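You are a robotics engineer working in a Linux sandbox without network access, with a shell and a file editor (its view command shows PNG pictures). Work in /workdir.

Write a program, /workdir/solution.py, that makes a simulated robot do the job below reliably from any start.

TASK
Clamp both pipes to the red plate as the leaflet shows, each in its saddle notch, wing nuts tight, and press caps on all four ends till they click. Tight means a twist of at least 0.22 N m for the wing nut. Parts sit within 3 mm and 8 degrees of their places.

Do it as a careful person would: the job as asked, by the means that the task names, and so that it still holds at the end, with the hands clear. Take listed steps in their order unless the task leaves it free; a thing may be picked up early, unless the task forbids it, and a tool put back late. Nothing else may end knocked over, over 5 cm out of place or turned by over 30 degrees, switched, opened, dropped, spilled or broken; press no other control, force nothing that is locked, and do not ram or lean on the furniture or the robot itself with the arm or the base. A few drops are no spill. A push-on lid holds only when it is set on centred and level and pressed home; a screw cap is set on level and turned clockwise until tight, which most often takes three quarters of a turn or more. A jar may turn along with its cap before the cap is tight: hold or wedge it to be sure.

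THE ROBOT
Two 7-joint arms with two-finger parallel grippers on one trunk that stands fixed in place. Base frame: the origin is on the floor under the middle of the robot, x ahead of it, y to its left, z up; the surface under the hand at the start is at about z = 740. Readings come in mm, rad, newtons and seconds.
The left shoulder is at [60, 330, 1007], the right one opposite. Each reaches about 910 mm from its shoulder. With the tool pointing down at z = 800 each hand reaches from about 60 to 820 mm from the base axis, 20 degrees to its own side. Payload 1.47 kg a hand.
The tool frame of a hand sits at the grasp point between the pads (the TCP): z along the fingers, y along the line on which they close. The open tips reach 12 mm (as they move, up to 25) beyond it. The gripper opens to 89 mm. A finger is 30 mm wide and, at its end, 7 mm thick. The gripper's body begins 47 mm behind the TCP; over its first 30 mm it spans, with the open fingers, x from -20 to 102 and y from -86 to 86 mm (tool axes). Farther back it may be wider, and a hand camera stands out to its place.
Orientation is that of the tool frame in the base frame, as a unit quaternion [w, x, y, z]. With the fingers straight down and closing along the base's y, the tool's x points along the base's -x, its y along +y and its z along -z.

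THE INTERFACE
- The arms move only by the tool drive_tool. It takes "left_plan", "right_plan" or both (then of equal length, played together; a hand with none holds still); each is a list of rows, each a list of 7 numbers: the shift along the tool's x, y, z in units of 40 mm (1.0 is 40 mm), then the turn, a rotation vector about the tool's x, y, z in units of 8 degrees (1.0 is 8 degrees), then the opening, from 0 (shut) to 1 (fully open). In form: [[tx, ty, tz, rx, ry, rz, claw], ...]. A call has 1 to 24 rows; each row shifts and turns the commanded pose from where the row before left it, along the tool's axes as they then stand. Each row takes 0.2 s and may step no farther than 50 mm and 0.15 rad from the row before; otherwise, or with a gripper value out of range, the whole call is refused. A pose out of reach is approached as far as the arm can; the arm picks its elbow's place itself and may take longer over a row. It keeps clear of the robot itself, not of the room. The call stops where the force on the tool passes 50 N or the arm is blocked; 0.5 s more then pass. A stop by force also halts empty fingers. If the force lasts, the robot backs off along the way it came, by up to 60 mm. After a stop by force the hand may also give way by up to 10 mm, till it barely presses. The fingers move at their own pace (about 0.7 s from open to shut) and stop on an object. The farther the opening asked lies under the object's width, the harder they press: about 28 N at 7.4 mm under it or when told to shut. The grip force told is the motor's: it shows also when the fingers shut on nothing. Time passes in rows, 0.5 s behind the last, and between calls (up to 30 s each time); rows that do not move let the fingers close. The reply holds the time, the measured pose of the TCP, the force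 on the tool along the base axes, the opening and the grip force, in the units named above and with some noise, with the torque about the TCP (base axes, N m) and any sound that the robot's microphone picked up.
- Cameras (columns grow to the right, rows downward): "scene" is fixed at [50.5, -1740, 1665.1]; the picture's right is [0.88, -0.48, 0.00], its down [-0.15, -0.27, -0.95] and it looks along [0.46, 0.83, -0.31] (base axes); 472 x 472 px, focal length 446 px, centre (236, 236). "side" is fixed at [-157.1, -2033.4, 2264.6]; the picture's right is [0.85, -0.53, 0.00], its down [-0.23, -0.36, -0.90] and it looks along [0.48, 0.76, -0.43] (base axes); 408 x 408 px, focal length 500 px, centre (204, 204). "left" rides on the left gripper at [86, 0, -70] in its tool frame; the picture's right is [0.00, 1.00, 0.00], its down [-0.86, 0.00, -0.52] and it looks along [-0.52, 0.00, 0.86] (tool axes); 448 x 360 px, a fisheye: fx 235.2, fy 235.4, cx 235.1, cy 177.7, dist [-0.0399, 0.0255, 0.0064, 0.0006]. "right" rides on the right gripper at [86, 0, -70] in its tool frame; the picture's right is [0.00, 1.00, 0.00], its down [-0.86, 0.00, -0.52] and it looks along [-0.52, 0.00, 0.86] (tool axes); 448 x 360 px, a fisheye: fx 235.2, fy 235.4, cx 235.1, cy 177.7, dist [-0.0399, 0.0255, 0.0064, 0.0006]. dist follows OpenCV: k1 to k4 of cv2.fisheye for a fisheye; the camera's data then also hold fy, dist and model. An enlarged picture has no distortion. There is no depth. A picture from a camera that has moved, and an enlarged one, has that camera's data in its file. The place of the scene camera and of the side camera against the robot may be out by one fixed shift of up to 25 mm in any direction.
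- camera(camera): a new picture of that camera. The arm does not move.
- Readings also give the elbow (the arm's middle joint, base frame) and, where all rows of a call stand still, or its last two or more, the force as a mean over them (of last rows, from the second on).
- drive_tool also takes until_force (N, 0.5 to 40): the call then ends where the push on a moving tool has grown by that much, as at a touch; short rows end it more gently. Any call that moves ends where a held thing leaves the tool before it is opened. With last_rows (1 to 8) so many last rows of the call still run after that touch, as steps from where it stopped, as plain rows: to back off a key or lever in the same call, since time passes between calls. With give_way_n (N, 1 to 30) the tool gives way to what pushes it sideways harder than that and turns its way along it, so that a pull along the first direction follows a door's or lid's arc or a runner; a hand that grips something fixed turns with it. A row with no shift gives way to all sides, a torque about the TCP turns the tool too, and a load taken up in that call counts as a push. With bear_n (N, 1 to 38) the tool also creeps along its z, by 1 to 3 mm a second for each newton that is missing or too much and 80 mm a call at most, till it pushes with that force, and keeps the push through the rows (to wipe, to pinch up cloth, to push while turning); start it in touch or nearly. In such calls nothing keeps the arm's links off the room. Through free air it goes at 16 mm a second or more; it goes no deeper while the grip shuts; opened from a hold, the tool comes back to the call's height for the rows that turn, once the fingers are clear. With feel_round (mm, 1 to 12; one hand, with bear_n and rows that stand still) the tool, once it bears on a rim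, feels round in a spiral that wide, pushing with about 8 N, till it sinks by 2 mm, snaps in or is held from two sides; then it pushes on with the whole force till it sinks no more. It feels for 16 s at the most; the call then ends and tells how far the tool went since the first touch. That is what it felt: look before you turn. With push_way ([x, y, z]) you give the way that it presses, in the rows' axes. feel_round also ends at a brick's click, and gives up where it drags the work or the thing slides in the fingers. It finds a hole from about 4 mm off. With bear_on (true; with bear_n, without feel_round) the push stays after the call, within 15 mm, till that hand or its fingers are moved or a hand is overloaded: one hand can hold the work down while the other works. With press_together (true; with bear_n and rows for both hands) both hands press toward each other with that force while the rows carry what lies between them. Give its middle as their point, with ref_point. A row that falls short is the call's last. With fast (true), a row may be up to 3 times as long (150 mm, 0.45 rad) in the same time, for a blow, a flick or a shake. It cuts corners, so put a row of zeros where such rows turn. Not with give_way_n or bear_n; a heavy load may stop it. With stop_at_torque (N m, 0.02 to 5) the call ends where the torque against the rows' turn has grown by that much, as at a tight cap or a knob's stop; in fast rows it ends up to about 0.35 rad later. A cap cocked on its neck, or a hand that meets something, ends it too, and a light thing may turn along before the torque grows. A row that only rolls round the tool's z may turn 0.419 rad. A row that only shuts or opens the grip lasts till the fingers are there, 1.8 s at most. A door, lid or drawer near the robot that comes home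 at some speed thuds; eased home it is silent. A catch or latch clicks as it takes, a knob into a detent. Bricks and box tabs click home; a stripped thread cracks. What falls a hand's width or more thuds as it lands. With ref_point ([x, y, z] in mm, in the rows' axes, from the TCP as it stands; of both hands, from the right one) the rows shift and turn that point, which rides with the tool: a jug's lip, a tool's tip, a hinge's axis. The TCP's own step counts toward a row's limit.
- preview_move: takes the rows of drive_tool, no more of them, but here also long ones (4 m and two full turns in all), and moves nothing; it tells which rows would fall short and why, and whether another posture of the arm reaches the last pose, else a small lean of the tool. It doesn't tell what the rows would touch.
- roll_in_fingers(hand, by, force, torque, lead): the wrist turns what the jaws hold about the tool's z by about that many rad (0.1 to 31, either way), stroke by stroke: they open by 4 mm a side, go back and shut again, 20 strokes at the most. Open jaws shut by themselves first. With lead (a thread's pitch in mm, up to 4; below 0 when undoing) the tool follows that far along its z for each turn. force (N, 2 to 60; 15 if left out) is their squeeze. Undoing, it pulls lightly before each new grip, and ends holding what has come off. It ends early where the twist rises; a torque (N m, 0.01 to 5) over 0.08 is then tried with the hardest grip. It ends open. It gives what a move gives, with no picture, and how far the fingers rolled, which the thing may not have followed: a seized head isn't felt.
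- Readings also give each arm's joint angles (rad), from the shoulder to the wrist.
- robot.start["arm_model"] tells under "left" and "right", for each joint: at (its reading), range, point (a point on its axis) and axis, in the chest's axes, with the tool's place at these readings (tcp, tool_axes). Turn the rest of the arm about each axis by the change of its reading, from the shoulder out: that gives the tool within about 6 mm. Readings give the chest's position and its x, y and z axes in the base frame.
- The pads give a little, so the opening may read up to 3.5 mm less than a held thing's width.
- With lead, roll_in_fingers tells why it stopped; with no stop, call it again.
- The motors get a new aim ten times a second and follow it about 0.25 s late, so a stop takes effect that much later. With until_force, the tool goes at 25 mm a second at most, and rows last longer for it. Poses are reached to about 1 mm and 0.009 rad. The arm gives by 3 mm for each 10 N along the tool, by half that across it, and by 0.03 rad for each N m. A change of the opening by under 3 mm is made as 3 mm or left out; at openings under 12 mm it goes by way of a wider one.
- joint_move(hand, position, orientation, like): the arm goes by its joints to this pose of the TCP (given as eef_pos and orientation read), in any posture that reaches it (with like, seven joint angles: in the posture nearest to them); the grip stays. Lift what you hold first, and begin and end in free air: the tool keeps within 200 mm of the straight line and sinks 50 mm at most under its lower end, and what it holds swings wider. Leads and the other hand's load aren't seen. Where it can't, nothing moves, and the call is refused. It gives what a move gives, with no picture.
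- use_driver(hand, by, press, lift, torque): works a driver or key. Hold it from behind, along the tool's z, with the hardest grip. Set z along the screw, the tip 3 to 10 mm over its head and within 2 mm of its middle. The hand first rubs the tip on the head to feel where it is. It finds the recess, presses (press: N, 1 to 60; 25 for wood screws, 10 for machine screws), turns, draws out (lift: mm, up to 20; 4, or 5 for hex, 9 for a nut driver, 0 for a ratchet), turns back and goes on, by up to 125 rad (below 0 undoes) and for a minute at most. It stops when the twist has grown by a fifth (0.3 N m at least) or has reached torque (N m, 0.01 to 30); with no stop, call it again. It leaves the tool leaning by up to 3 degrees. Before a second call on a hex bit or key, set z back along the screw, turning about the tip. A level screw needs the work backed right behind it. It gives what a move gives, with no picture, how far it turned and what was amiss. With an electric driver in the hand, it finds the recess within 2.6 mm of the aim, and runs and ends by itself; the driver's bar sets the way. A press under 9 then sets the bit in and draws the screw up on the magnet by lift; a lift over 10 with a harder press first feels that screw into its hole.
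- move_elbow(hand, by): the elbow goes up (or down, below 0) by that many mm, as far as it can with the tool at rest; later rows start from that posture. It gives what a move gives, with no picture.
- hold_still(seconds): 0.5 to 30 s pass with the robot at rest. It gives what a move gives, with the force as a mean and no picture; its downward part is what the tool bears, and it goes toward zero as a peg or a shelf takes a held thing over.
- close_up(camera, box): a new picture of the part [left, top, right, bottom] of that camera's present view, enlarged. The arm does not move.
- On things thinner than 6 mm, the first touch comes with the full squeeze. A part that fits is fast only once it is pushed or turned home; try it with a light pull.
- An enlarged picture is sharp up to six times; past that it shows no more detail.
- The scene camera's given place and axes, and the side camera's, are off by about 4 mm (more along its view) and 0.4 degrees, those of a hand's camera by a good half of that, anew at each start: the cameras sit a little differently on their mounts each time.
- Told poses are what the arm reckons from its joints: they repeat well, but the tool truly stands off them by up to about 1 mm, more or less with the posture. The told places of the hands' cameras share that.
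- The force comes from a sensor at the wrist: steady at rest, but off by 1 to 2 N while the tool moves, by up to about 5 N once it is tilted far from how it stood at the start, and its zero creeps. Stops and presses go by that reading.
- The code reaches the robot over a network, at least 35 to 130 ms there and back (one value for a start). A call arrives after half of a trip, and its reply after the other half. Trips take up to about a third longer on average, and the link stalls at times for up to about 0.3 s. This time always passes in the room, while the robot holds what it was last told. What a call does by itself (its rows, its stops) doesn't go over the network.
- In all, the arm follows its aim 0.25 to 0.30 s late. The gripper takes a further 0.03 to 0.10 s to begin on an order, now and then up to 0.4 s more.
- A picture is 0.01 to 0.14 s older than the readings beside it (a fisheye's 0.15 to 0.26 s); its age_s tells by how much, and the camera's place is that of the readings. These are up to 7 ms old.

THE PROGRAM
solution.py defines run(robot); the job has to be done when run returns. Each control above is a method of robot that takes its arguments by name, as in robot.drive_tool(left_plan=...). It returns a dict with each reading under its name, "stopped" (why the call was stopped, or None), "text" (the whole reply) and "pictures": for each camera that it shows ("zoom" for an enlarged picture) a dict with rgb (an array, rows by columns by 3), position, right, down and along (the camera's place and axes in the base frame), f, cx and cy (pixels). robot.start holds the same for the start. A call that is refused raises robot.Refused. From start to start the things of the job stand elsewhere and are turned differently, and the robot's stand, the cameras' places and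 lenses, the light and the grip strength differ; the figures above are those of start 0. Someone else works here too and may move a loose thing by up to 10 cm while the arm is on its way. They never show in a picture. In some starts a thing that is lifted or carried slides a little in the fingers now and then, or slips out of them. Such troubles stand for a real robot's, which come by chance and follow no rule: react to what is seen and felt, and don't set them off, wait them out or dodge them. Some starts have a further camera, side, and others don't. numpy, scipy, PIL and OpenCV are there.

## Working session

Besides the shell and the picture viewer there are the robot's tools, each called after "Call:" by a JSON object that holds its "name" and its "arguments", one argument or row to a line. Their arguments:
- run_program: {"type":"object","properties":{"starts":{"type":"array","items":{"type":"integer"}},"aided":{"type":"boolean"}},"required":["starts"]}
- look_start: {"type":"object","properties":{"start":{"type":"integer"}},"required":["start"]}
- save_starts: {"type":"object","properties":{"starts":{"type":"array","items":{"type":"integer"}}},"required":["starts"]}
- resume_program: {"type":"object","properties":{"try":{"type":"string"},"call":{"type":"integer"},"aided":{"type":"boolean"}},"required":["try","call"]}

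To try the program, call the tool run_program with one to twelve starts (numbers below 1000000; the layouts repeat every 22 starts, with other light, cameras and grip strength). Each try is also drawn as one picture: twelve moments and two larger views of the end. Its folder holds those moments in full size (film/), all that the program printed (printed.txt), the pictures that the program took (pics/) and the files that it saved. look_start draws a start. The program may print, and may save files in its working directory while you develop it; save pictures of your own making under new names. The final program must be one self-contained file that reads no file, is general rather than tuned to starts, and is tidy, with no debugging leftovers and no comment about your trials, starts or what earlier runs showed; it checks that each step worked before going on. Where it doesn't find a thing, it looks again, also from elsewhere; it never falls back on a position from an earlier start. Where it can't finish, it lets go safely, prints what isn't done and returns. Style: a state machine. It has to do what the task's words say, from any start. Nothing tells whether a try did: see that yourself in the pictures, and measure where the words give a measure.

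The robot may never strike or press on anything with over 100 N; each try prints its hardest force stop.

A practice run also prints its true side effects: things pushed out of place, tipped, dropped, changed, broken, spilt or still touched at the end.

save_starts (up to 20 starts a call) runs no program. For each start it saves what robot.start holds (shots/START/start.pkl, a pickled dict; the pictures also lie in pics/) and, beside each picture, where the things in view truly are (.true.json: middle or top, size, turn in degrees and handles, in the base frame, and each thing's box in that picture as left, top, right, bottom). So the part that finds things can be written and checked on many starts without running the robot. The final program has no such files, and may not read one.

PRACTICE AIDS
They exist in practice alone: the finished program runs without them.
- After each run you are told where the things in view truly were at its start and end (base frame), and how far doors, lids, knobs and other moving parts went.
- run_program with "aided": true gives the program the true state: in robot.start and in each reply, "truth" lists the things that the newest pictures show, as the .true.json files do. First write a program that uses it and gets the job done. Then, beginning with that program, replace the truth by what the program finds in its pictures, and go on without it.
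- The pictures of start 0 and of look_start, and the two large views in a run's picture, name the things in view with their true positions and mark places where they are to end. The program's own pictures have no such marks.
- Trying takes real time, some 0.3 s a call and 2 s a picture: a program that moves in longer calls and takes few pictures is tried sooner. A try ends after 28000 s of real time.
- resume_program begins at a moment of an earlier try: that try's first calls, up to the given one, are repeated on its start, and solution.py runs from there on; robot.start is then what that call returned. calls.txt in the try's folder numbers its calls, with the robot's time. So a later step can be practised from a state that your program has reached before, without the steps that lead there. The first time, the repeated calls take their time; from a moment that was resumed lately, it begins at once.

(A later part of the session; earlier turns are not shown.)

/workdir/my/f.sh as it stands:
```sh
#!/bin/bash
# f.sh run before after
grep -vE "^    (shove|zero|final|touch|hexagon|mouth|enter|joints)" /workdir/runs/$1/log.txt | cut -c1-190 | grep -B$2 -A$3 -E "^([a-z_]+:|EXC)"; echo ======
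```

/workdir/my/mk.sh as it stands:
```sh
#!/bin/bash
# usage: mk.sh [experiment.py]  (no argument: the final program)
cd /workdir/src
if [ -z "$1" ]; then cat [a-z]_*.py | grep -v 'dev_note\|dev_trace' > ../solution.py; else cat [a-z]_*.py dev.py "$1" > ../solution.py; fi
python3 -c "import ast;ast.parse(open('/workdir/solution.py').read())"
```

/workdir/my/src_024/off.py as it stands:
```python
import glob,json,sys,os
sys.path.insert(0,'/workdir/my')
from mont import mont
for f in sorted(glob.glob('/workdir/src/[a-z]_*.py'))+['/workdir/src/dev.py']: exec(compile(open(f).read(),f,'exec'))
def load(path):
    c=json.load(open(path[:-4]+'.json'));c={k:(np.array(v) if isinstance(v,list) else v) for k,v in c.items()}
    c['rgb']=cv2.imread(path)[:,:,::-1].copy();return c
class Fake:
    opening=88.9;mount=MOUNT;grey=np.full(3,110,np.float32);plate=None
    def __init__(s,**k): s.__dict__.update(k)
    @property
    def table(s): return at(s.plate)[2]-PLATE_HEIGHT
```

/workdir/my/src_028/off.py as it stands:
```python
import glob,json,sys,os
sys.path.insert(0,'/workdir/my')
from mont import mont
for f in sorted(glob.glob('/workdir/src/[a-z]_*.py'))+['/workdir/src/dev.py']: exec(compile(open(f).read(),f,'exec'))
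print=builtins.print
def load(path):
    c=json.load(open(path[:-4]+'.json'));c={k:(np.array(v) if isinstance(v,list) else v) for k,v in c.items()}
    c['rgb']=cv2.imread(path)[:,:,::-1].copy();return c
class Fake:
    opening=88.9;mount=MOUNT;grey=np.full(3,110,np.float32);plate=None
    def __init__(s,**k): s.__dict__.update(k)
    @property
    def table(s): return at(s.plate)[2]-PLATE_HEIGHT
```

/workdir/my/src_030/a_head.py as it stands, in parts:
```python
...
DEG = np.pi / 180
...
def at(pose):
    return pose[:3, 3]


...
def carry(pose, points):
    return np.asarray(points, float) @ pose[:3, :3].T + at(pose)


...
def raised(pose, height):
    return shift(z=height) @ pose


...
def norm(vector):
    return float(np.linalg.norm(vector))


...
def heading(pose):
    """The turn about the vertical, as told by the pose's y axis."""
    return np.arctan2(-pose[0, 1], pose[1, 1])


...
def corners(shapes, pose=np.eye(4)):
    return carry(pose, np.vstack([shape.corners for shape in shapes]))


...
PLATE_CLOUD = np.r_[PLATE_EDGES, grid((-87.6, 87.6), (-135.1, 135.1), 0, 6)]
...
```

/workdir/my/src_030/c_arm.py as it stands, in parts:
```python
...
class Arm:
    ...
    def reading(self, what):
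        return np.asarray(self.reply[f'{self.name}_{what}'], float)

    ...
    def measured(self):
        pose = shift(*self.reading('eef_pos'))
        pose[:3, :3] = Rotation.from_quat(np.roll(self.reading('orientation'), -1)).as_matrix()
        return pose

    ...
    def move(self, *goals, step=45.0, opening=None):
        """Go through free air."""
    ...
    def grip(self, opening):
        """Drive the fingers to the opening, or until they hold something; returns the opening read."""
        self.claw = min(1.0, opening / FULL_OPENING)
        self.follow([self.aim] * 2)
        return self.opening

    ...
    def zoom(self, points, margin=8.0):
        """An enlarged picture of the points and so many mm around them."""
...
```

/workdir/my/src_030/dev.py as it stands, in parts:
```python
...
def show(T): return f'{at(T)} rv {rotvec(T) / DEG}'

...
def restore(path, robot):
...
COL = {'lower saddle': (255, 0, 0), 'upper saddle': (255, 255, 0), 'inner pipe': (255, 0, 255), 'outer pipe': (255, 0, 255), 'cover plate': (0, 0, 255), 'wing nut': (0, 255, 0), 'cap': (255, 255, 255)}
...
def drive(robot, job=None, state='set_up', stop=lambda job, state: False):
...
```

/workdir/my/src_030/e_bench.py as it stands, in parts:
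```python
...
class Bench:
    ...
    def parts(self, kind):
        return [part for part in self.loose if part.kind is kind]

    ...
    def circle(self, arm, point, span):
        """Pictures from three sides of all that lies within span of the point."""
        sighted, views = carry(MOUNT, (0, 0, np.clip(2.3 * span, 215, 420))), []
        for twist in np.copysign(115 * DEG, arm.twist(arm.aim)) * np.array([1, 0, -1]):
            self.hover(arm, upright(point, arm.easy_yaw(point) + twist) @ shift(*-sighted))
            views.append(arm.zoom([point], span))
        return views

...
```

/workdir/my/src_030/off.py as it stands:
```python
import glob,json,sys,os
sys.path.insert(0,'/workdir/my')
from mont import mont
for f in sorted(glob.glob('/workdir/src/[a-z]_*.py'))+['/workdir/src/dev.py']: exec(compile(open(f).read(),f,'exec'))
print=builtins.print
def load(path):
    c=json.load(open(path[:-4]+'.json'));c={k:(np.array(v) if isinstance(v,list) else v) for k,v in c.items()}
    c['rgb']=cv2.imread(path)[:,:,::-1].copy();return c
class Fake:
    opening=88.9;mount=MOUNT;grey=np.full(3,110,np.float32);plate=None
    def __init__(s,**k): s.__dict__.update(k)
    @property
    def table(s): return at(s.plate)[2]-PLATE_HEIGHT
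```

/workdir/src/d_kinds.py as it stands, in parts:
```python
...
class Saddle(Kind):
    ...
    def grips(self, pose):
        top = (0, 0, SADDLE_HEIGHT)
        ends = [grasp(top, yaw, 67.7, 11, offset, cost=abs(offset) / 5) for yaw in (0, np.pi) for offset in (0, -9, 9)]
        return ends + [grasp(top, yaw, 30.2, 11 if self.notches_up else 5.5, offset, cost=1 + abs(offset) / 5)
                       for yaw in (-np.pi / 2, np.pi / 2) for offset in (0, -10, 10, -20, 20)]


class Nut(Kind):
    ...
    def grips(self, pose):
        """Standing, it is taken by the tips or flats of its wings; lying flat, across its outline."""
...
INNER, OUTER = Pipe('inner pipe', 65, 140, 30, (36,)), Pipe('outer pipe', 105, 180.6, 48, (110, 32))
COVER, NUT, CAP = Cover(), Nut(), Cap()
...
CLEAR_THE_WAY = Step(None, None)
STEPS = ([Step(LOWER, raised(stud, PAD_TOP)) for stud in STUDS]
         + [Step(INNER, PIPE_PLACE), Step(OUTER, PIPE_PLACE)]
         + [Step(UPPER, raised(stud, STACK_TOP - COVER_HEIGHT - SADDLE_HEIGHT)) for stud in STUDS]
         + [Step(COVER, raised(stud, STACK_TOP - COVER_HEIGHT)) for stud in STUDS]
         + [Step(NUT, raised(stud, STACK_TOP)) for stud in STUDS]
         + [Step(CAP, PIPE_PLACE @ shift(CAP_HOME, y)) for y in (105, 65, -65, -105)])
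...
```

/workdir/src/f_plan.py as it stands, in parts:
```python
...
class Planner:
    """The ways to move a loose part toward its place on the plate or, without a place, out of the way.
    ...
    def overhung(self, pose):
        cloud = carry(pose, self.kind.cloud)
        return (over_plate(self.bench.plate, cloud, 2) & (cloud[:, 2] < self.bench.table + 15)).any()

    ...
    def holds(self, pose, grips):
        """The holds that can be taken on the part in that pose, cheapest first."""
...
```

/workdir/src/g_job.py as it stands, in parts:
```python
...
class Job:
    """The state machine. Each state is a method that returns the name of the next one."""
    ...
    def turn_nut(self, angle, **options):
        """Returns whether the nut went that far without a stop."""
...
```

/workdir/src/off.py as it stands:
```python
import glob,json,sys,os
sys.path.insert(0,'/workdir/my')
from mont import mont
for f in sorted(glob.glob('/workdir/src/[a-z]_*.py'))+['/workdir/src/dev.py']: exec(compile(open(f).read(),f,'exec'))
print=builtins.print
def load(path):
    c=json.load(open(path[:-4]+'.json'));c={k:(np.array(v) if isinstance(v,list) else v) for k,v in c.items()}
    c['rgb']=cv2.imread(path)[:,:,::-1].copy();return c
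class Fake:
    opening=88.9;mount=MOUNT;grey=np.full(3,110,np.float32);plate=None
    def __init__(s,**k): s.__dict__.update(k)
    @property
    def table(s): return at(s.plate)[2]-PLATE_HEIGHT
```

View /workdir/my/a.png

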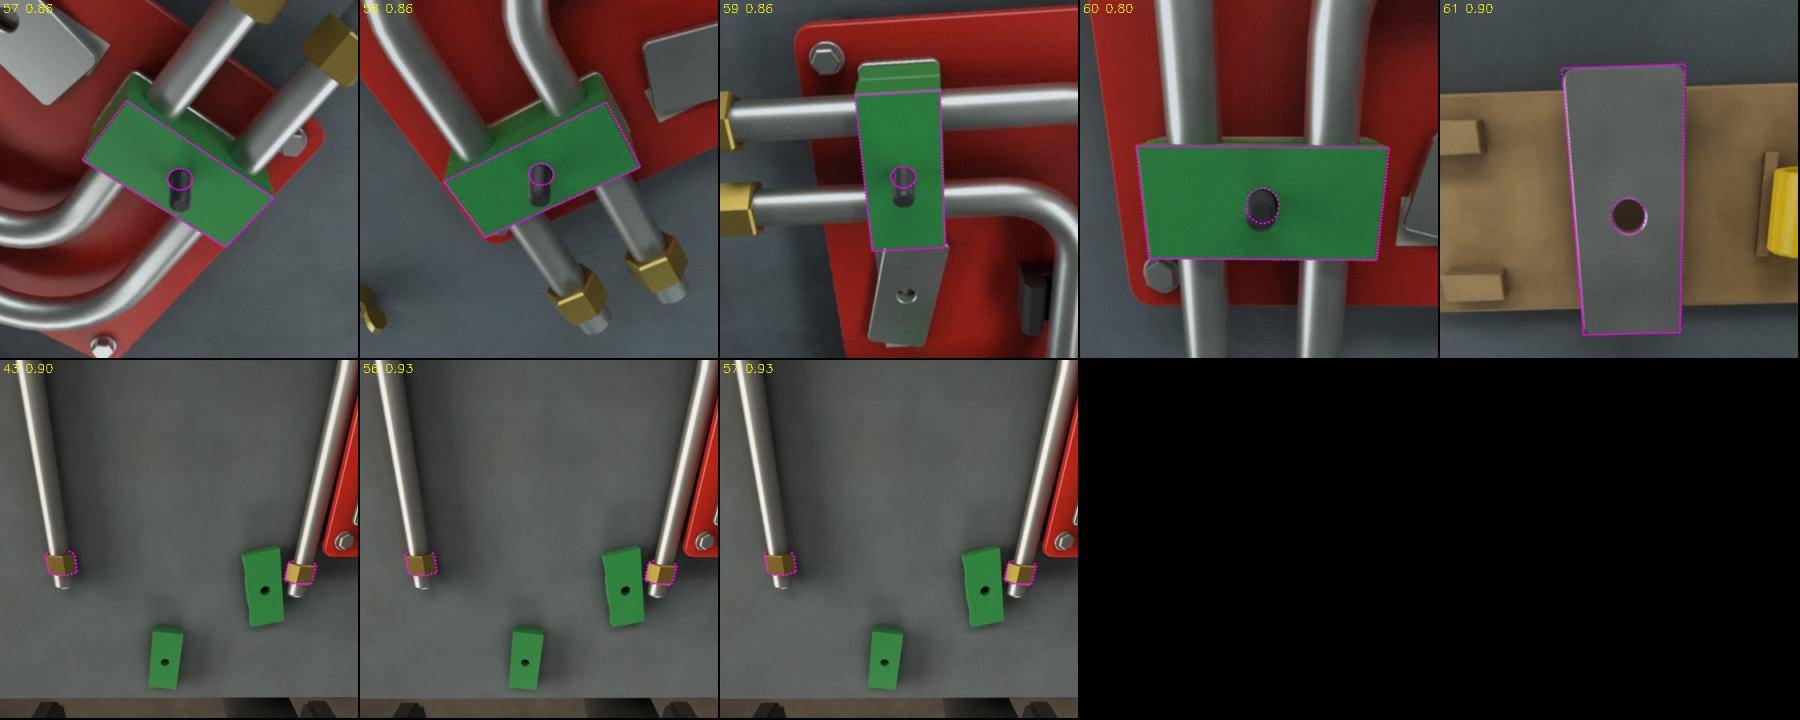

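```bash
cd /workdir/src; cat > t9.py <<'EOF'
exec(open('off.py').read())
import glob
def scene(job, name='/workdir/my/a.png', extra=()):
    b=job.bench; im=np.full((700,1300,3),60,np.uint8)
    def px(p): return np.c_[650-p[:,1]*1.0, 700-(p[:,0]-250)*1.0].astype(int)
    for pts,c in [(carry(b.plate,PLATE_CLOUD),(0,0,200)),(b.leaflet,(200,200,200)),(b.rack,(30,80,120))]+[(p.cloud,(200,200,0)) for p in b.mounted]+[(p.cloud,COL[p.kind.name]) for p in b.loose]+list(extra):
        for q in px(pts): cv2.circle(im,tuple(map(int,q)),0,c,-1)
    cv2.imwrite(name,im)
print(sorted(glob.glob('/workdir/runs/032_start23/*.pkl'))[-8:])
job,st=restore('/workdir/runs/032_start23/job0236.pkl',None)
job,st=restore(sorted(glob.glob('/workdir/runs/032_start23/*.pkl'))[-2],None); b=job.bench; print(st)
scene(job)
part=b.parts(OUTER)[0]
for m in (0.8,-1.5):
    P=Planner(b,part,job.steps[0].place,m); print(show(part.pose),P.overhung(part.pose),[(h.arm.name,at(h.grip.tool).round(),round(h.cost,1)) for h in P.holds(part.pose,OUTER.grips(part.pose))])
EOF
python3 t9.py; python3 - <<'EOF'
import cv2,numpy as np
a=cv2.imread('/workdir/my/a.png'); b=cv2.imread('/workdir/runs/032_start23/pics/343_left.png'); b=cv2.resize(b,(int(448*700/360),700))
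cv2.imwrite('/workdir/my/a.png',np.hstack([a[:,150:1150],b]))
EOF
```

```text
['/workdir/runs/032_start23/job0232.pkl', '/workdir/runs/032_start23/job0236.pkl', '/workdir/runs/032_start23/job0241.pkl', '/workdir/runs/032_start23/job0284.pkl', '/workdir/runs/032_start23/job0290.pkl', '/workdir/runs/032_start23/job0296.pkl', '/workdir/runs/032_start23/job0298.pkl', '/workdir/runs/032_start23/job0302.pkl']
choose
[457.14 199.47 750.84] rv [ 0.02  0.95 -2.17] True [('left', array([110., 105.,  18.]), 3.0), ('left', array([ 32., 105.,  18.]), 4.0), ('left', array([108., 105.,  21.]), 4.9), ('left', array([110., 105.,  18.]), 5.3), ('left', array([ 30., 105.,  21.]), 5.9), ('left', array([ 32., 105.,  18.]), 6.3), ('left', array([105., 105.,  22.]), 6.8), ('left', array([108., 105.,  21.]), 7.2), ('left', array([ 30., 105.,  21.]), 8.2), ('left', array([ 27., 105.,  22.]), 8.4), ('left', array([105., 105.,  22.]), 9.1), ('left', array([ 27., 105.,  22.]), 10.7)]
[457.14 199.47 750.84] rv [ 0.02  0.95 -2.17] True [('left', array([110., 105.,  18.]), 3.0), ('left', array([ 32., 105.,  18.]), 4.0), ('left', array([108., 105.,  21.]), 4.9), ('left', array([110., 105.,  18.]), 5.3), ('left', array([ 30., 105.,  21.]), 5.9), ('left', array([ 32., 105.,  18.]), 6.3), ('left', array([105., 105.,  22.]), 6.8), ('left', array([108., 105.,  21.]), 7.2), ('left', array([ 30., 105.,  21.]), 8.2), ('left', array([ 27., 105.,  22.]), 8.4), ('left', array([105., 105.,  22.]), 9.1), ('left', array([ 27., 105.,  22.]), 10.7)]
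```

View /workdir/my/a.png

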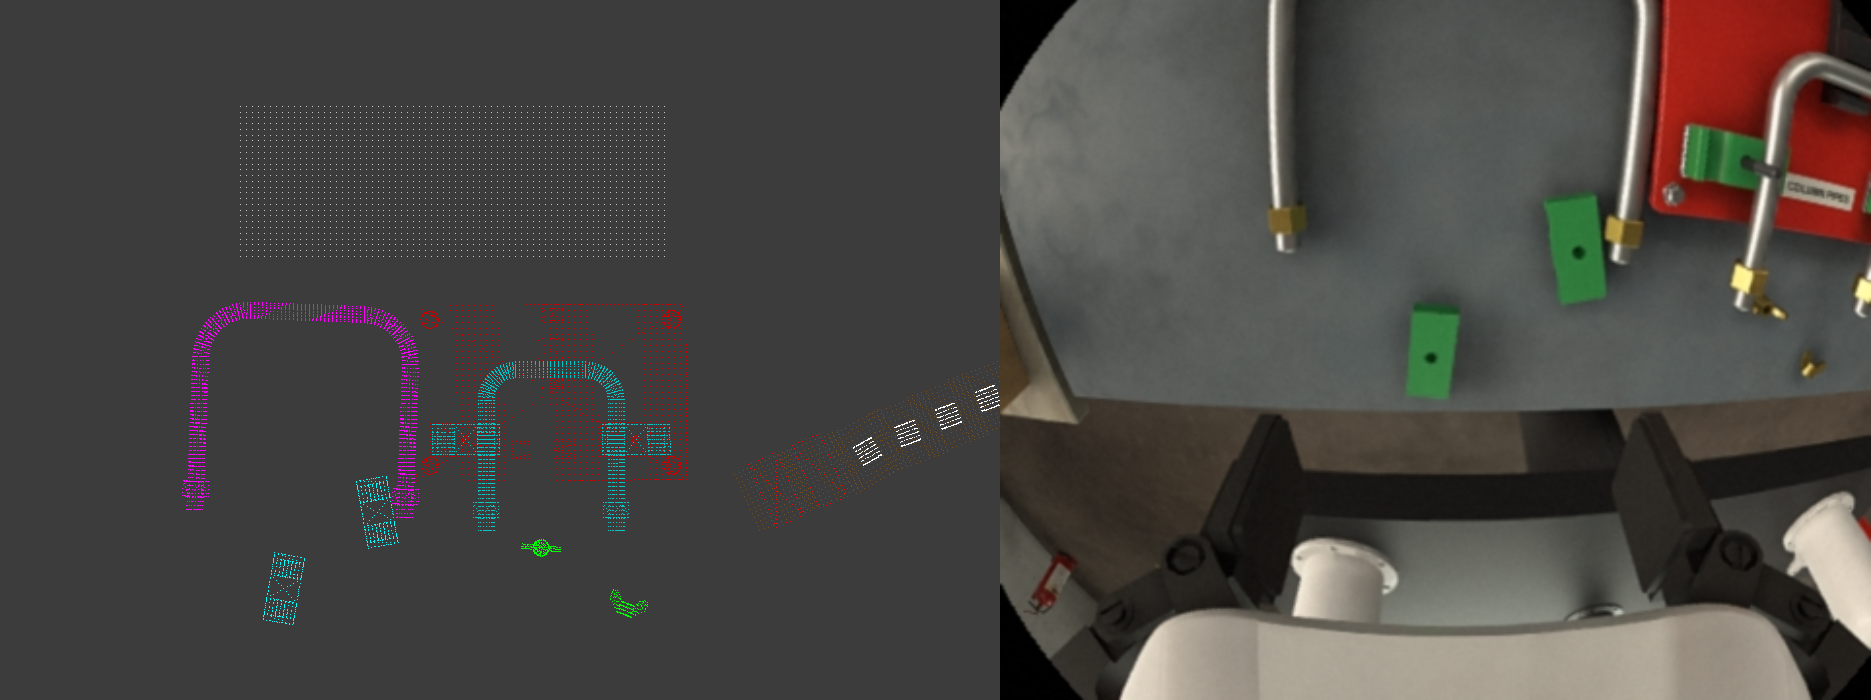

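```bash
cd /workdir; my/f.sh 032_start107 7 18; my/f.sh 032_start60 5 9; my/f.sh 032_start44 3 9; my/f.sh 032_start27 2 9; grep -A12 "start_nut $" runs/032_start27/log.txt | cut -c1-150 | tail -42
```

```text
    short [ 0.12  3.19 -0.6 ] 1.09 [0.1 0.1 0.2] [ 2.8  -0.46 -2.23  2.02 -0.47  0.89  2.86]
    stroke 11 1.03 0.99 d [-0.19  0.02 -0.51] r [-0.    0.   -0.13]
    short [-2.2   3.45 -0.95] 0.71 [-0.1  0.2  0.3] [ 2.75 -0.49 -2.18  2.03 -0.52  0.9   2.87]
[404 t79] tighten 
    stroke 12 0.41 0.99 d [-0.4  -0.1  -0.17] r [-0.    0.    0.31]
    short [0.51 1.96 0.07] 7.67 [-0.2  0.1  0.4] [ 3.05 -0.36 -2.53  2.04 -0.26  0.82  3.06]
    short [0.61 2.86 0.97] 7.18 [0. 0. 0.] [ 3.05 -0.35 -2.53  2.04 -0.26  0.82  3.06]
tighten: the left arm fell short by 3 mm
[411 t80] recover 
[416 t80] search 
    seek 0.69 0.53 0.51
    fits 0.35 0.96 0.48 0.96 0.96
    found wing nut [509.8   86.14 802.18] rv [-0.4   0.08 53.78]
[425 t95] reach_nut 
    stroke 1 0.57 0.98 d [ 0.23 -0.76  0.09] r [ 0.   -0.    1.01]
[433 t96] tighten 
    stroke 2 0.39 0.97 d [-0.09 -0.46  0.91] r [-0.   -0.   -0.35]
    0.26 4.50
    0.35 4.50
    0.41 4.50
    0.44 4.50
    0.54 4.80
    check wing nut d [ 0.18 -0.15  0.21] r [ 0.   -0.   33.16] 0.95
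    inspect wing nut True 0.97
[455 t99] take wing nut [387.  -9. 739.] tilt 0 [('r', 38, 14, 0.0)] > start_nut [510. -84. 815.] tilt 0
    again wing nut d [ 0.16 -0.16  1.58] r [0.   0.   0.27] 1.00 0.82
======
    again lower saddle d [0.09 0.   0.41] r [-0.   -0.   -0.01] 1.00 1.00
[167 t33] slip_on 
    held lower saddle d [ 1.09 -0.02  1.1 ] r [ 0.  0. -0.] 0.93
    held lower saddle d [0.43 0.03 1.89] r [ 0.09  2.55 -0.08] 1.00
    seat 6.35 [-0.2 -0.2  0.7]
slip_on: the lower saddle sticks 6 mm above its seat
[173 t35] recover 
[173 t35] set_down 
    inspect lower saddle True 1.00
[184 t36] take lower saddle [408. 174. 740.] tilt 0 [('r', 30, 14, 1.5)] > slip_on [ 511. -236.  769.] tilt 0
    again lower saddle d [-0.06 -0.09  0.14] r [ 0. -0.  0.] 1.00 1.00
[190 t38] slip_on 
    held lower saddle d [0.17 0.05 0.2 ] r [ 0.  0. -0.] 0.98
    seat 1.85 [0.2 1.7 1.1]
    check lower saddle d [-0.27 -0.5  -0.11] r [-0.    0.    0.44] 0.84
--
    seat 0.72
    check inner pipe d [-0.85 -0.25  0.94] r [ 0.   -0.    0.96] 0.99
    inspect outer pipe True 0.93
[229 t47] take outer pipe [477. 149. 750.] tilt 1 [('l', 16, 14, 0.0), ('r', 16, 14, 4.0)] > lay_pipe [ 441. -150.  783.] tilt 0
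    again outer pipe d [-0.01 -0.01 -0.03] r [-0.  0. -0.] 0.00 0.95
take: the outer pipe no longer lies as it was seen
[231 t49] recover 
[236 t49] search 
    inspect outer pipe True 0.90
[243 t50] take outer pipe [421. 201. 751.] tilt 1 [('l', 16, 14, 0.0), ('r', 16, 14, 4.0)] > lay_pipe [ 441. -150.  783.] tilt 0
    again outer pipe d [ 0.27 -0.13  0.23] r [-0.   -0.    0.09] 0.87 0.93
[254 t52] lay_pipe 
    held outer pipe d [0. 0. 0.] r [-0.  0.  0.] 0.00
    held outer pipe d [0. 0. 0.] r [-0.  0.  0.] 0.00
    seat 0.07
--
    check wing nut d [0.68 0.21 0.84] r [-0.   -0.   95.08] 0.96
    inspect wing nut True 0.97 0.77
[464 t94] take wing nut [ 321. -534.  749.] tilt 92 [('r', 38, 14, 0.0)] > set_down [422.  17. 744.] tilt 27
    again wing nut d [-0.16 -0.44 -0.68] r [-0.   -0.    0.28] 0.94 0.96
[470 t96] set_down 
set_down: the right arm was stopped: stopped in row 13 (right hand): the held thing left the tool; the commanded pose is now the measured one
[471 t96] recover 
[476 t96] search 
    inspect wing nut True 0.90
[483 t97] take wing nut [ 346. -394.  739.] tilt 0 [('r', 38, 14, 1.1)] > start_nut [ 511. -236.  815.] tilt 0
    again wing nut d [-0.13 -0.71  1.6 ] r [ 0.    0.   -0.03] 1.00 0.74
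[489 t99] start_nut 
    held wing nut d [ 0.27 -0.    0.27] r [ 0.  0. -0.] 0.99
    press ['head pan, tilt: [-0.239, 0.97]', 'stopped in row 2 (right hand): it sank and bears again, or is held from two sides; the commanded pose is now the measured one']
    stroke 1 7.75 0.99 d [-0.75  0.14  2.78] r [-0.   -0.    0.01]
======
    inspect upper saddle True 1.00
[306 t59] take upper saddle [427. 281. 740.] tilt 0 [('l', 67, 14, 0.0)] > slip_on [559. -87. 784.] tilt 0
    again upper saddle d [-0.22  0.05  0.15] r [ 0.    0.   -0.02] 1.00 1.00
take: the fingers closed to 56 mm and do not hold the upper saddle
[311 t61] recover 
[316 t61] search 
    inspect upper saddle True 1.00
[323 t62] take upper saddle [474. 312. 741.] tilt 0 [('l', 67, 14, 0.0)] > slip_on [559. -87. 784.] tilt 0
    again upper saddle d [-0.27  0.02 -0.31] r [-0.    0.   -0.01] 1.00 1.00
[329 t64] slip_on 
    held upper saddle d [0.08 0.09 0.08] r [-0.  0.  0.] 0.98
    seat -3.00 [-2.8  2.1  5.3]
    check upper saddle d [ 0.24 -0.1  -0.18] r [-0.    0.   -0.47] 0.83
======
    again cover plate d [-0.28 -0.   -0.83] r [-0.    0.    0.02] 0.98 0.98
[289 t59] slip_on 
slip_on: the left arm was stopped: stopped in row 11 (left hand): the held thing left the tool; the commanded pose is now the measured one
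[290 t59] recover 
[295 t59] search 
    short [-3.99  0.14 -0.44] 0.53 [-0.7 -0.6 -0.7] [ 0.66  0.71  0.43  1.46 -0.32  1.04  1.16]
    inspect cover plate True 0.86
[306 t60] take cover plate [ 472. -195.  756.] tilt 0 [('l', 68, 14, 2.2)] > slip_on [560. 136. 797.] tilt 0
    again cover plate d [-0.09 -0.01  0.62] r [0.   0.   0.04] 0.96 0.97
[312 t62] slip_on 
    held cover plate d [ 0.4  -0.12  0.39] r [-0. -0.  0.] 0.95
    seat 1.24 [-0.4 -0.6  0.1]
--
[344 t66] take cover plate [ 561. -209.  741.] tilt 0 [('r', 68, 14, 5.2)] > slip_on [560. -35. 797.] tilt 0
    again cover plate d [-0.04  0.15  0.77] r [-0.    0.    0.03] 0.97 0.97
take: the right arm was stopped: stopped in row 5 (right hand): the held thing left the tool; the commanded pose is now the measured one
[350 t68] recover 
[355 t68] search 
    inspect cover plate True 0.95
[363 t69] take cover plate [ 560. -209.  740.] tilt 0 [('r', 68, 14, 5.2)] > slip_on [560. -35. 797.] tilt 0
    again cover plate d [-0.01  0.05  0.42] r [-0.    0.    0.02] 0.98 0.97
[369 t71] slip_on 
    held cover plate d [ 0.17 -0.03  0.14] r [ 0. -0. -0.] 0.96
    seat -3.00 [-1.4 -0.4  6. ]
    check cover plate d [ 0.47 -0.07  1.89] r [ 0.    0.   -0.16] 0.91
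======
[392 t76] start_nut 
    held wing nut d [ 0.14 -0.    0.13] r [-0.  0.  0.] 1.00
    stroke 1 7.43 0.98 d [ 0.75 -0.31  0.84] r [-0.    0.   -0.56]
    stroke 2 6.19 0.98 d [ 0.29 -0.26 -1.25] r [-0.    0.    0.55]
    stroke 11 0.83 0.98 d [ 0.5   0.01 -0.53] r [-0.    0.    0.52]
[465 t88] tighten 
    stroke 12 0.02 1.00 d [ 0.29 -0.24  0.64] r [-0.    0.    0.33]
    0.27 4.30
    0.34 4.30
    0.39 4.30
    0.48 4.30
    check wing nut d [ 0.74 -0.04 -0.17] r [-0.    0.   45.89] 0.94
    inspect wing nut True 0.91
--
[490 t93] start_nut 
    held wing nut d [-0.4   0.04 -0.38] r [-0.  0.  0.] 0.99
    stroke 1 7.05 1.00 d [ 0.58 -0.28  1.44] r [-0.    0.   -0.32]
    short [-0.86  0.4  -3.17] 0.37 [-0.4 -0.4 -0.4] [ 0.67  0.62 -0.05  1.53  0.03  0.99  2.51]
    stroke 2 5.84 0.90 d [ 0.13  0.19 -1.21] r [-0.    0.    0.66]
    stroke 10 1.00 0.90 d [ 0.42  0.2  -0.53] r [-0.    0.    0.54]
    stroke 11 0.23 0.92 d [ 0.15  0.15 -0.77] r [-0.    0.    0.69]
[565 t105] tighten 
    stroke 12 0.32 1.00 d [ 0.18 -0.05  1.34] r [-0.    0.    0.72]
    0.66 5.10
    check wing nut d [ 0.87 -0.02  0.66] r [-0.    0.   62.36] 0.87
    inspect cap False 0.28
    inspect cap True 1.00
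```

```bash
cd /workdir; ls shots | head -3; ls shots/0 shots/0/pics; python3 - <<'EOF'
import json,glob
for f in glob.glob('/workdir/shots/0/**/*left*.true.json',recursive=True)+glob.glob('/workdir/shots/0/**/*right*.true.json',recursive=True):
    d=json.load(open(f)); 
    for t in (d if isinstance(d,list) else d.get('things',d)):
        if 'nut' in json.dumps(t) or 'plate' in json.dumps(t): print(json.dumps(t)[:420])
EOF
ls runs | cut -d_ -f1 | uniq -c | tr '\n' ' '; grep -l "truth" src/*.py my/*.py
```

```text
0
1
10
shots/0:
pics
start.pkl

shots/0/pics:
000_left.json
000_left.png
000_right.json
000_right.png
000_scene.json
000_scene.png
000_side.json
000_side.png
      1 001       1 003       1 004       1 005       1 006       1 007       3 008       4 009       4 010       1 011       1 012      12 013      12 014       3 015       3 016       4 017       1 018       1 019       1 020       1 021       1 022       1 023       8 024       8 025       1 026       6 027       8 028      12 029       2 030      10 031      12 032 
```

```bash
cd /workdir; find . -name "*.true.json" | head -5; f=$(find . -name "*.true.json" | head -1); python3 - <<'EOF'
import json,glob
for f in glob.glob('/workdir/**/*.true.json',recursive=True)[:400]:
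    s=open(f).read()
    if 'nut' in s:
        print(f, s[:1500]); break
EOF
cat runs/032_start27/printed.txt | head; ls runs/001* runs/003* runs/004*
```

```text
slip_on: the left arm was stopped: stopped in row 11 (left hand): the held thing left the tool; the commanded 
take: the right arm was stopped: stopped in row 5 (right hand): the held thing left the tool; the commanded po
STOP 770 end steps left 0 skipped 0
runs/001_start0:
pics

runs/003_start0:
calls.txt
film
film.png
pics
printed.txt
solution.py

runs/004_start0:
calls.txt
film
film.png
pics
printed.txt
solution.py
```

```bash
cd /workdir/src; cat > x10.py <<'EOF'
def truth(job):
    t = job.arm.robot.last.get('truth')
    return [e for e in t if 'nut' in str(e) and norm(np.array(e.get('middle', (0, 0, 0)))[:2] - at(job.place)[:2]) < 10] if t else t
def tighten(self):
    arm = self.arm
    print('    before', truth(self))
    self.grip_wings()
    print('    gripped', truth(self))
    for k in range(24):
        self.turn_nut(3 * DEG, step=0.03)
        print('   ', k, arm.reading('ft_torque')[2], arm.opening, arm.reading('contact_force'), arm.reply.get('heard'), [(e['middle'], e.get('turn')) for e in truth(self) or []])
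        if arm.reading('ft_torque')[2] > 0.7: break
    arm.grip(34); arm.move(raised(arm.aim, 45), step=15)
    return 'check'
Job.tighten = tighten
_gw = Job.grip_wings
def grip_wings(self):
    h = _gw(self); print('    gw', round(h, 2), [(e['middle'], e.get('turn')) for e in truth(self) or []]); return h
Job.grip_wings = grip_wings
@guarded
def run(robot):
    job = Job(robot); job.steps = [s for s in STEPS if s.kind is NUT]
    drive(robot, job, stop=lambda job, state: job.troubles >= 3)
EOF
bash ../my/mk.sh x10.py
```

```text
(no output)
```

Call:
{"name": "run_program", "arguments": {
  "starts": [27,12],
  "aided": true
}}

```text
start 27: the program ran to its end; ended at 496 s after 315 calls; force stops 0; side effects: none; picture: runs/033_start27/film.png
truly, at the start (base frame, mm): 
truly, at the end (base frame, mm): clamp half middle [416.0, 157.0, 747.0], turned 47.0 degrees; short pipe middle [638.0, -283.0, 750.0], turned -108.0 degrees; long pipe middle [642.0, 377.0, 750.0], turned -91.0 degrees; clamp half middle [437.0, 268.0, 747.0], turned 6.0 degrees; cover plate middle [480.0, -149.0, 758.0], turned -11.0 degrees; cover plate middle [471.0, -196.0, 758.0], turned -11.0 degrees; wing nut middle [560.0, 135.0, 813.0], turned -167.0 degrees; wing nut middle [560.0, -35.0, 813.0], turned -115.0 degrees; pipe cap middle [461.0, -245.0, 758.0], turned -101.0 degrees; pipe cap middle [452.0, -288.0, 758.0], turned -101.0 degrees; pipe cap middle [444.0, -331.0, 758.0], turned -101.0 degrees; pipe cap middle [435.0, -374.0, 758.0], turned -101.0 degrees; parts board middle [458.0, -262.0, 748.0], turned -101.0 degrees; leaflet middle [866.0, 66.0, 873.0], turned -89.0 degrees
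STOP 315 end steps left 0 skipped 0

start 12: the program ran to its end; ended at 514 s after 317 calls; force stops 0; side effects: none; picture: runs/033_start12/film.png
truly, at the start (base frame, mm): 
truly, at the end (base frame, mm): 
STOP 317 end steps left 0 skipped 0
```

```bash
cd /workdir; for s in 27 12; do grep -E "^    (gw|before|gripped|[0-9])|tighten|^[a-zE]" runs/033_start$s/log.txt | cut -c1-260 | head -75; done
```

```text
    gw 7.64 []
    gw 7.06 []
    gw 6.04 []
    gw 5.34 []
    gw 4.77 []
    gw 4.16 []
    gw 3.58 []
    gw 3.0 []
    gw 2.22 []
    gw 1.63 []
    gw 1.12 []
[180 t33] tighten 
    before []
    gw 0.75 []
    gripped []
    0 0.65 4.9 [-0.8 -1.3 -0.2] None []
    1 0.76 6.5 [-0.5 -0.9 -0.1] None []
    gw 7.99 []
    gw 6.24 []
    gw 6.14 []
    gw 5.28 []
    gw 4.95 []
    gw 4.04 []
    gw 3.68 []
    gw 2.95 []
    gw 2.5 []
    gw 1.65 []
    gw 0.84 []
[295 t54] tighten 
    before []
    gw 0.31 []
    gripped []
    0 0.63 4.9 [ 0.3 -0.5  0.3] None []
    1 0.73 6.5 [ 0.3 -0.8 -0.1] None []
    gw 7.81 []
    gw 6.15 []
    gw 5.66 []
    gw 4.99 []
    gw 4.43 []
    gw 3.89 []
    gw 2.86 []
    gw 2.43 []
    gw 1.93 []
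    gw 1.14 []
    gw 0.72 []
[184 t33] tighten 
    before []
    gw 0.2 []
    gripped []
    0 0.29 3.8 [-0.9 -2.8  0.1] None []
    1 0.66 4.5 [-1.5 -3.4  0. ] None []
    2 0.81 6.1 [-1.3 -3.5  0.3] None []
    gw 7.05 []
    gw 5.86 []
    gw 5.27 []
    gw 4.69 []
    gw 4.17 []
    gw 3.69 []
    gw 2.9 []
    gw 2.37 []
    gw 1.58 []
    gw 0.9 []
    gw 0.01 []
[299 t54] tighten 
    before []
    gw -0.25 []
    gripped []
    0 0.73 4.8 [ 0.2 -1.   0.6] None []
```

```bash
cd /workdir/src; grep -E "^\[.*tighten" ../runs/032_start27/log.txt ../runs/033_start27/log.txt; for r in "032_start27 465" "032_start27 565" "033_start27 180" "033_start27 295"; do set -- $r; sed -n "$(($2-1)),$(($2))p" ../runs/$1/calls.txt | tr '\n' ' '; echo; done
cat > x10.py <<'EOF'
class Counter(Counter):
    def __getattr__(s, k):
        f = getattr(s.robot, k)
        def g(**kw):
            s.n += 1; r = f(**kw); s.last = r
            if isinstance(r, dict) and r.get('truth'): s.__dict__['seen'] = r['truth']
            return r
        return g
def truth(job):
    t = job.arm.robot.__dict__.get('seen')
    return str([e for e in (t if isinstance(t, list) else [t]) if 'nut' in str(e) or 'cover' in str(e)])[:1500]
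def tighten(self):
    arm = self.arm
    self.grip_wings()
    print('    gripped', truth(self))
    for k in range(30):
        self.turn_nut(3 * DEG, step=0.03)
        print('   ', k, arm.reading('ft_torque')[2], arm.opening, arm.reading('contact_force'), arm.reply.get('heard'), round(heading(arm.measured()) / DEG, 1))
        if arm.reading('ft_torque')[2] > 0.7: break
    arm.grip(50); arm.zoom(corners(NUT.marks, self.part.pose)); print('    after', truth(self)); arm.move(raised(arm.aim, 45), step=15)
    return 'check'
Job.tighten = tighten
@guarded
def run(robot):
    job = Job(robot); job.steps = [CLEAR_THE_WAY] + [s for s in STEPS if s.kind is not CAP]
    drive(robot, job, stop=lambda job, state: job.troubles >= 4)
EOF
bash ../my/mk.sh x10.py
```

```text
../runs/032_start27/log.txt:[465 t88] tighten 
../runs/032_start27/log.txt:[565 t105] tighten 
../runs/033_start27/log.txt:[180 t33] tighten 
../runs/033_start27/log.txt:[295 t54] tighten 
464 761.6 s drive_tool 465 767.4 s drive_tool 
564 921.7 s drive_tool 565 927.8 s drive_tool 
179 289.1 s drive_tool 180 293.1 s drive_tool 
294 464.8 s drive_tool 295 468.6 s drive_tool 
```

Call:
{"name": "run_program", "arguments": {
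  "starts": [27,12],
  "aided": true
}}

```text
start 27: the program ran to its end; ended at 942 s after 598 calls; force stops 0; side effects: none; picture: runs/034_start27/film.png
truly, at the start (base frame, mm): 
truly, at the end (base frame, mm): clamp half middle [559.0, -35.0, 777.0], turned -91.0 degrees; clamp half middle [561.0, 135.0, 777.0], turned 89.0 degrees; short pipe middle [554.0, 50.0, 784.0], turned -90.0 degrees; long pipe middle [574.0, 50.0, 784.0], turned -90.0 degrees; clamp half middle [561.0, -35.0, 791.0], turned -90.0 degrees; clamp half middle [561.0, 135.0, 791.0], turned 90.0 degrees; cover plate middle [561.0, 135.0, 800.0], turned 90.0 degrees; cover plate middle [559.0, -35.0, 800.0], turned -90.0 degrees; wing nut middle [560.0, 135.0, 812.0], turned 118.0 degrees; wing nut middle [560.0, -35.0, 813.0], turned 179.0 degrees; pipe cap middle [461.0, -245.0, 758.0], turned -101.0 degrees; pipe cap middle [452.0, -288.0, 758.0], turned -101.0 degrees; pipe cap middle [444.0, -331.0, 758.0], turned -101.0 degrees; pipe cap middle [435.0, -374.0, 758.0], turned -101.0 degrees; parts board middle [458.0, -262.0, 748.0], turned -101.0 degrees; leaflet middle [866.0, 66.0, 873.0], turned -89.0 degrees
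lay_pipe: the right arm was stopped: stopped in row 7 (right hand): the held thing left the tool; the commande
take: the wing nut no longer lies as it was seen
STOP 598 end steps left 0 skipped 0

start 12: the program ran to its end; ended at 827 s after 529 calls; force stops 0; side effects: none; picture: runs/034_start12/film.png
truly, at the start (base frame, mm): 
truly, at the end (base frame, mm): clamp half middle [511.0, -84.0, 777.0], turned 90.0 degrees; clamp half middle [511.0, 86.0, 777.0], turned -90.0 degrees; short pipe middle [504.0, 0.0, 784.0], turned -90.0 degrees; long pipe middle [524.0, 0.0, 784.0], turned -90.0 degrees; clamp half middle [511.0, -85.0, 791.0], turned 90.0 degrees; clamp half middle [510.0, 85.0, 791.0], turned 90.0 degrees; cover plate middle [511.0, 85.0, 800.0], turned 90.0 degrees; cover plate middle [511.0, -85.0, 800.0], turned 90.0 degrees; wing nut middle [510.0, 85.0, 812.0], turned -159.0 degrees; wing nut middle [510.0, -85.0, 812.0], turned 177.0 degrees; pipe cap middle [380.0, -266.0, 758.0], turned -79.0 degrees; pipe cap middle [389.0, -309.0, 758.0], turned -79.0 degrees; pipe cap middle [397.0, -352.0, 758.0], turned -79.0 degrees; pipe cap middle [406.0, -395.0, 758.0], turned -79.0 degrees; parts board middle [384.0, -283.0, 748.0], turned -79.0 degrees; leaflet middle [870.0, -24.0, 873.0], turned -86.0 degrees
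STOP 529 end steps left 0 skipped 0
```

```bash
cd /workdir; for s in 27 12; do grep -E "^    (after|gripped|[0-9])|tighten|^[a-zE]" runs/034_start$s/log.txt | cut -c1-900 | head -75; done
```

```text
lay_pipe: the right arm was stopped: stopped in row 7 (right hand): the held thing left the tool; the commanded pose is now the measured one
take: the wing nut no longer lies as it was seen
[462 t99] tighten 
    gripped [{'name': 'cover plate', 'centre': [561.0, 135.0, 800.0], 'size': [68.0, 30.0, 5.0], 'yaw': 90.0, 'tilt': 0, 'foot_top_z': [797.0, 803.0]}, {'name': 'cover plate', 'centre': [560.0, -35.0, 801.0], 'size': [68.0, 30.0, 5.0], 'yaw': -90.0, 'tilt': 0, 'foot_top_z': [798.0, 804.0]}, {'name': 'wing nut', 'centre': [560.0, 135.0, 813.0], 'size': [39.0, 15.0, 20.0], 'yaw': 154.0, 'tilt': 0, 'foot_top_z': [802.0, 823.0]}, {'name': 'wing nut', 'centre': [492.0, 444.0, 750.0], 'size': [39.0, 15.0, 20.0], 'yaw': 176.0, 'tilt': 0, 'foot_top_z': [740.0, 760.0]}]
    0 0.28 4.3 [-0.3 -0.7 -0.1] None -27.7
    1 0.33 4.3 [-0.3 -0.8 -0.2] None -30.6
    2 0.34 4.3 [-0.3 -0.4 -0.1] None -33.7
    3 0.37 4.3 [-0.7 -0.9 -0.3] None -36.6
    4 0.41 4.3 [-0.5 -1.1 -0.2] None -39.6
    5 0.47 4.3 [-0.5 -1.1 -0.3] None -42.5
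    6 0.39 4.3 [-0.6 -0.8 -0.3] None -45.6
    7 0.49 4.3 [-0.5 -0.9 -0.1] None -48.3
    8 0.51 4.9 [-0.5 -1.1 -0.4] None -51.3
    9 0.55 4.9 [-0.4 -0.9 -0.1] None -54.3
    10 0.6 4.9 [-0.5 -1.2  0.1] None -57.2
    11 0.66 5.7 [-1.3 -0.9  0.6] None -60.3
    12 0.64 5.9 [-0.6 -0.8 -0.2] None -63.1
    13 0.75 6.5 [-1.  -0.6  0.1] None -66.1
    after [{'name': 'cover plate', 'centre': [561.0, 135.0, 800.0], 'size': [68.0, 30.0, 5.0], 'yaw': 90.0, 'tilt': 0, 'foot_top_z': [797.0, 802.0]}, {'name': 'cover plate', 'centre': [559.0, -35.0, 801.0], 'size': [68.0, 30.0, 5.0], 'yaw': -90.0, 'tilt': 0, 'foot_top_z': [798.0, 804.0]}, {'name': 'wing nut', 'centre': [560.0, 135.0, 812.0], 'size': [39.0, 15.0, 20.0], 'yaw': 118.0, 'tilt': 0, 'foot_top_z': [802.0, 822.0]}, {'name': 'wing nut', 'centre': [492.0, 444.0, 750.0], 'size': [39.0, 15.0, 20.0], 'yaw': 176.0, 'tilt': 0, 'foot_top_z': [740.0, 760.0]}]
[576 t116] tighten 
    gripped [{'name': 'cover plate', 'centre': [561.0, 135.0, 800.0], 'size': [68.0, 30.0, 5.0], 'yaw': 90.0, 'tilt': 0, 'foot_top_z': [797.0, 802.0]}, {'name': 'cover plate', 'centre': [559.0, -35.0, 800.0], 'size': [68.0, 30.0, 5.0], 'yaw': -90.0, 'tilt': 0, 'foot_top_z': [798.0, 803.0]}, {'name': 'wing nut', 'centre': [560.0, 135.0, 812.0], 'size': [39.0, 15.0, 20.0], 'yaw': 118.0, 'tilt': 0, 'foot_top_z': [802.0, 822.0]}, {'name': 'wing nut', 'centre': [560.0, -35.0, 813.0], 'size': [39.0, 15.0, 20.0], 'yaw': 179.0, 'tilt': 0, 'foot_top_z': [803.0, 823.0]}]
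    0 0.65 4.9 [-0.4 -1.4 -0.2] None 177.0
    1 0.75 6.5 [-0.3 -1.3 -0.1] None 174.0
    after [{'name': 'cover plate', 'centre': [561.0, 135.0, 800.0], 'size': [68.0, 30.0, 5.0], 'yaw': 90.0, 'tilt': 0, 'foot_top_z': [797.0, 802.0]}, {'name': 'cover plate', 'centre': [559.0, -35.0, 800.0], 'size': [68.0, 30.0, 5.0], 'yaw': -90.0, 'tilt': 0, 'foot_top_z': [798.0, 803.0]}, {'name': 'wing nut', 'centre': [560.0, 135.0, 812.0], 'size': [39.0, 15.0, 20.0], 'yaw': 118.0, 'tilt': 0, 'foot_top_z': [802.0, 822.0]}, {'name': 'wing nut', 'centre': [560.0, -35.0, 813.0], 'size': [39.0, 15.0, 20.0], 'yaw': 179.0, 'tilt': 0, 'foot_top_z': [803.0, 823.0]}]
[371 t73] tighten 
    gripped [{'name': 'cover plate', 'centre': [511.0, 85.0, 800.0], 'size': [68.0, 30.0, 5.0], 'yaw': 90.0, 'tilt': 0, 'foot_top_z': [797.0, 803.0]}, {'name': 'cover plate', 'centre': [511.0, -85.0, 801.0], 'size': [68.0, 30.0, 5.0], 'yaw': 90.0, 'tilt': 0, 'foot_top_z': [798.0, 804.0]}, {'name': 'wing nut', 'centre': [510.0, 85.0, 812.0], 'size': [39.0, 15.0, 20.0], 'yaw': -124.0, 'tilt': 0, 'foot_top_z': [802.0, 823.0]}, {'name': 'wing nut', 'centre': [380.0, -3.0, 747.0], 'size': [39.0, 15.0, 20.0], 'yaw': 25.0, 'tilt': 90, 'foot_top_z': [740.0, 755.0]}]
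    0 0.22 3.8 [-0.6 -0.4  0.5] None -127.3
    1 0.35 4.5 [0.9 0.  0.4] None -130.2
    2 0.31 4.5 [ 0.  -0.3  0.6] None -132.9
    3 0.31 4.5 [-0.5 -0.5  0.4] None -136.0
    4 0.35 4.5 [-0.7 -0.1  0.3] None -138.9
    5 0.41 4.5 [ 0.  -0.6  0.4] None -141.7
    6 0.53 4.5 [ 0.8 -0.8  0.3] None -144.8
    7 0.49 4.5 [ 2.3 -1.9  0.3] None -147.7
    8 0.59 4.5 [ 2.1 -2.3  0.1] None -150.6
    9 0.57 4.5 [ 2.1 -1.8  0.4] None -153.7
    10 0.64 4.5 [ 2.  -1.4  0.2] None -156.3
    11 0.68 4.8 [ 2.1 -1.8  0.5] None -159.3
    12 0.71 5.8 [ 2.3 -1.9  0.4] None -162.4
    after [{'name': 'cover plate', 'centre': [511.0, 85.0, 800.0], 'size': [68.0, 30.0, 5.0], 'yaw': 90.0, 'tilt': 0, 'foot_top_z': [797.0, 802.0]}, {'name': 'cover plate', 'centre': [511.0, -85.0, 801.0], 'size': [68.0, 30.0, 5.0], 'yaw': 90.0, 'tilt': 0, 'foot_top_z': [798.0, 804.0]}, {'name': 'wing nut', 'centre': [510.0, 85.0, 812.0], 'size': [39.0, 15.0, 20.0], 'yaw': -159.0, 'tilt': 0, 'foot_top_z': [802.0, 822.0]}, {'name': 'wing nut', 'centre': [380.0, -3.0, 747.0], 'size': [39.0, 15.0, 20.0], 'yaw': 25.0, 'tilt': 90, 'foot_top_z': [740.0, 755.0]}]
[498 t94] tighten 
    gripped [{'name': 'cover plate', 'centre': [511.0, 85.0, 800.0], 'size': [68.0, 30.0, 5.0], 'yaw': 90.0, 'tilt': 0, 'foot_top_z': [797.0, 803.0]}, {'name': 'cover plate', 'centre': [511.0, -85.0, 800.0], 'size': [68.0, 30.0, 5.0], 'yaw': 90.0, 'tilt': 0, 'foot_top_z': [797.0, 803.0]}, {'name': 'wing nut', 'centre': [510.0, 85.0, 812.0], 'size': [39.0, 15.0, 20.0], 'yaw': -159.0, 'tilt': 0, 'foot_top_z': [802.0, 822.0]}, {'name': 'wing nut', 'centre': [510.0, -85.0, 813.0], 'size': [39.0, 15.0, 20.0], 'yaw': -147.0, 'tilt': 0, 'foot_top_z': [802.0, 823.0]}]
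    0 0.24 3.8 [ 0.5 -0.3  0. ] None -149.6
    1 0.28 4.5 [ 0.1 -0.4  0. ] None -152.9
    2 0.32 4.5 [ 0.7 -0.1  0. ] None -155.9
    3 0.37 4.5 [-1.2 -1.5  1.9] None -158.6
    4 0.37 4.5 [ 1.6  0.8 -0.2] None -161.4
    5 0.44 4.5 [ 1.   0.1 -0.2] None -164.4
    6 0.43 4.5 [ 0.2 -0.6  0.1] None -167.5
    7 0.48 4.5 [ 0.9 -0.2 -0.4] None -170.2
    8 0.51 4.5 [-0.5 -0.9  0.4] None -173.2
    9 0.55 4.5 [-0.1 -0.7  0.1] None -176.4
    10 0.63 4.5 [-0.9 -1.3  1.7] None -179.0
    11 0.68 4.8 [-0.3 -1.2  0.9] None 178.1
    12 0.71 5.1 [ 0.4 -0.6  0. ] None 175.1
    after [{'name': 'cover plate', 'centre': [511.0, 85.0, 800.0], 'size': [68.0, 30.0, 5.0], 'yaw': 90.0, 'tilt': 0, 'foot_top_z': [797.0, 803.0]}, {'name': 'cover plate', 'centre': [511.0, -85.0, 800.0], 'size': [68.0, 30.0, 5.0], 'yaw': 90.0, 'tilt': 0, 'foot_top_z': [797.0, 803.0]}, {'name': 'wing nut', 'centre': [510.0, 85.0, 812.0], 'size': [39.0, 15.0, 20.0], 'yaw': -159.0, 'tilt': 0, 'foot_top_z': [802.0, 822.0]}, {'name': 'wing nut', 'centre': [510.0, -85.0, 812.0], 'size': [39.0, 15.0, 20.0], 'yaw': 177.0, 'tilt': 0, 'foot_top_z': [802.0, 823.0]}]
```

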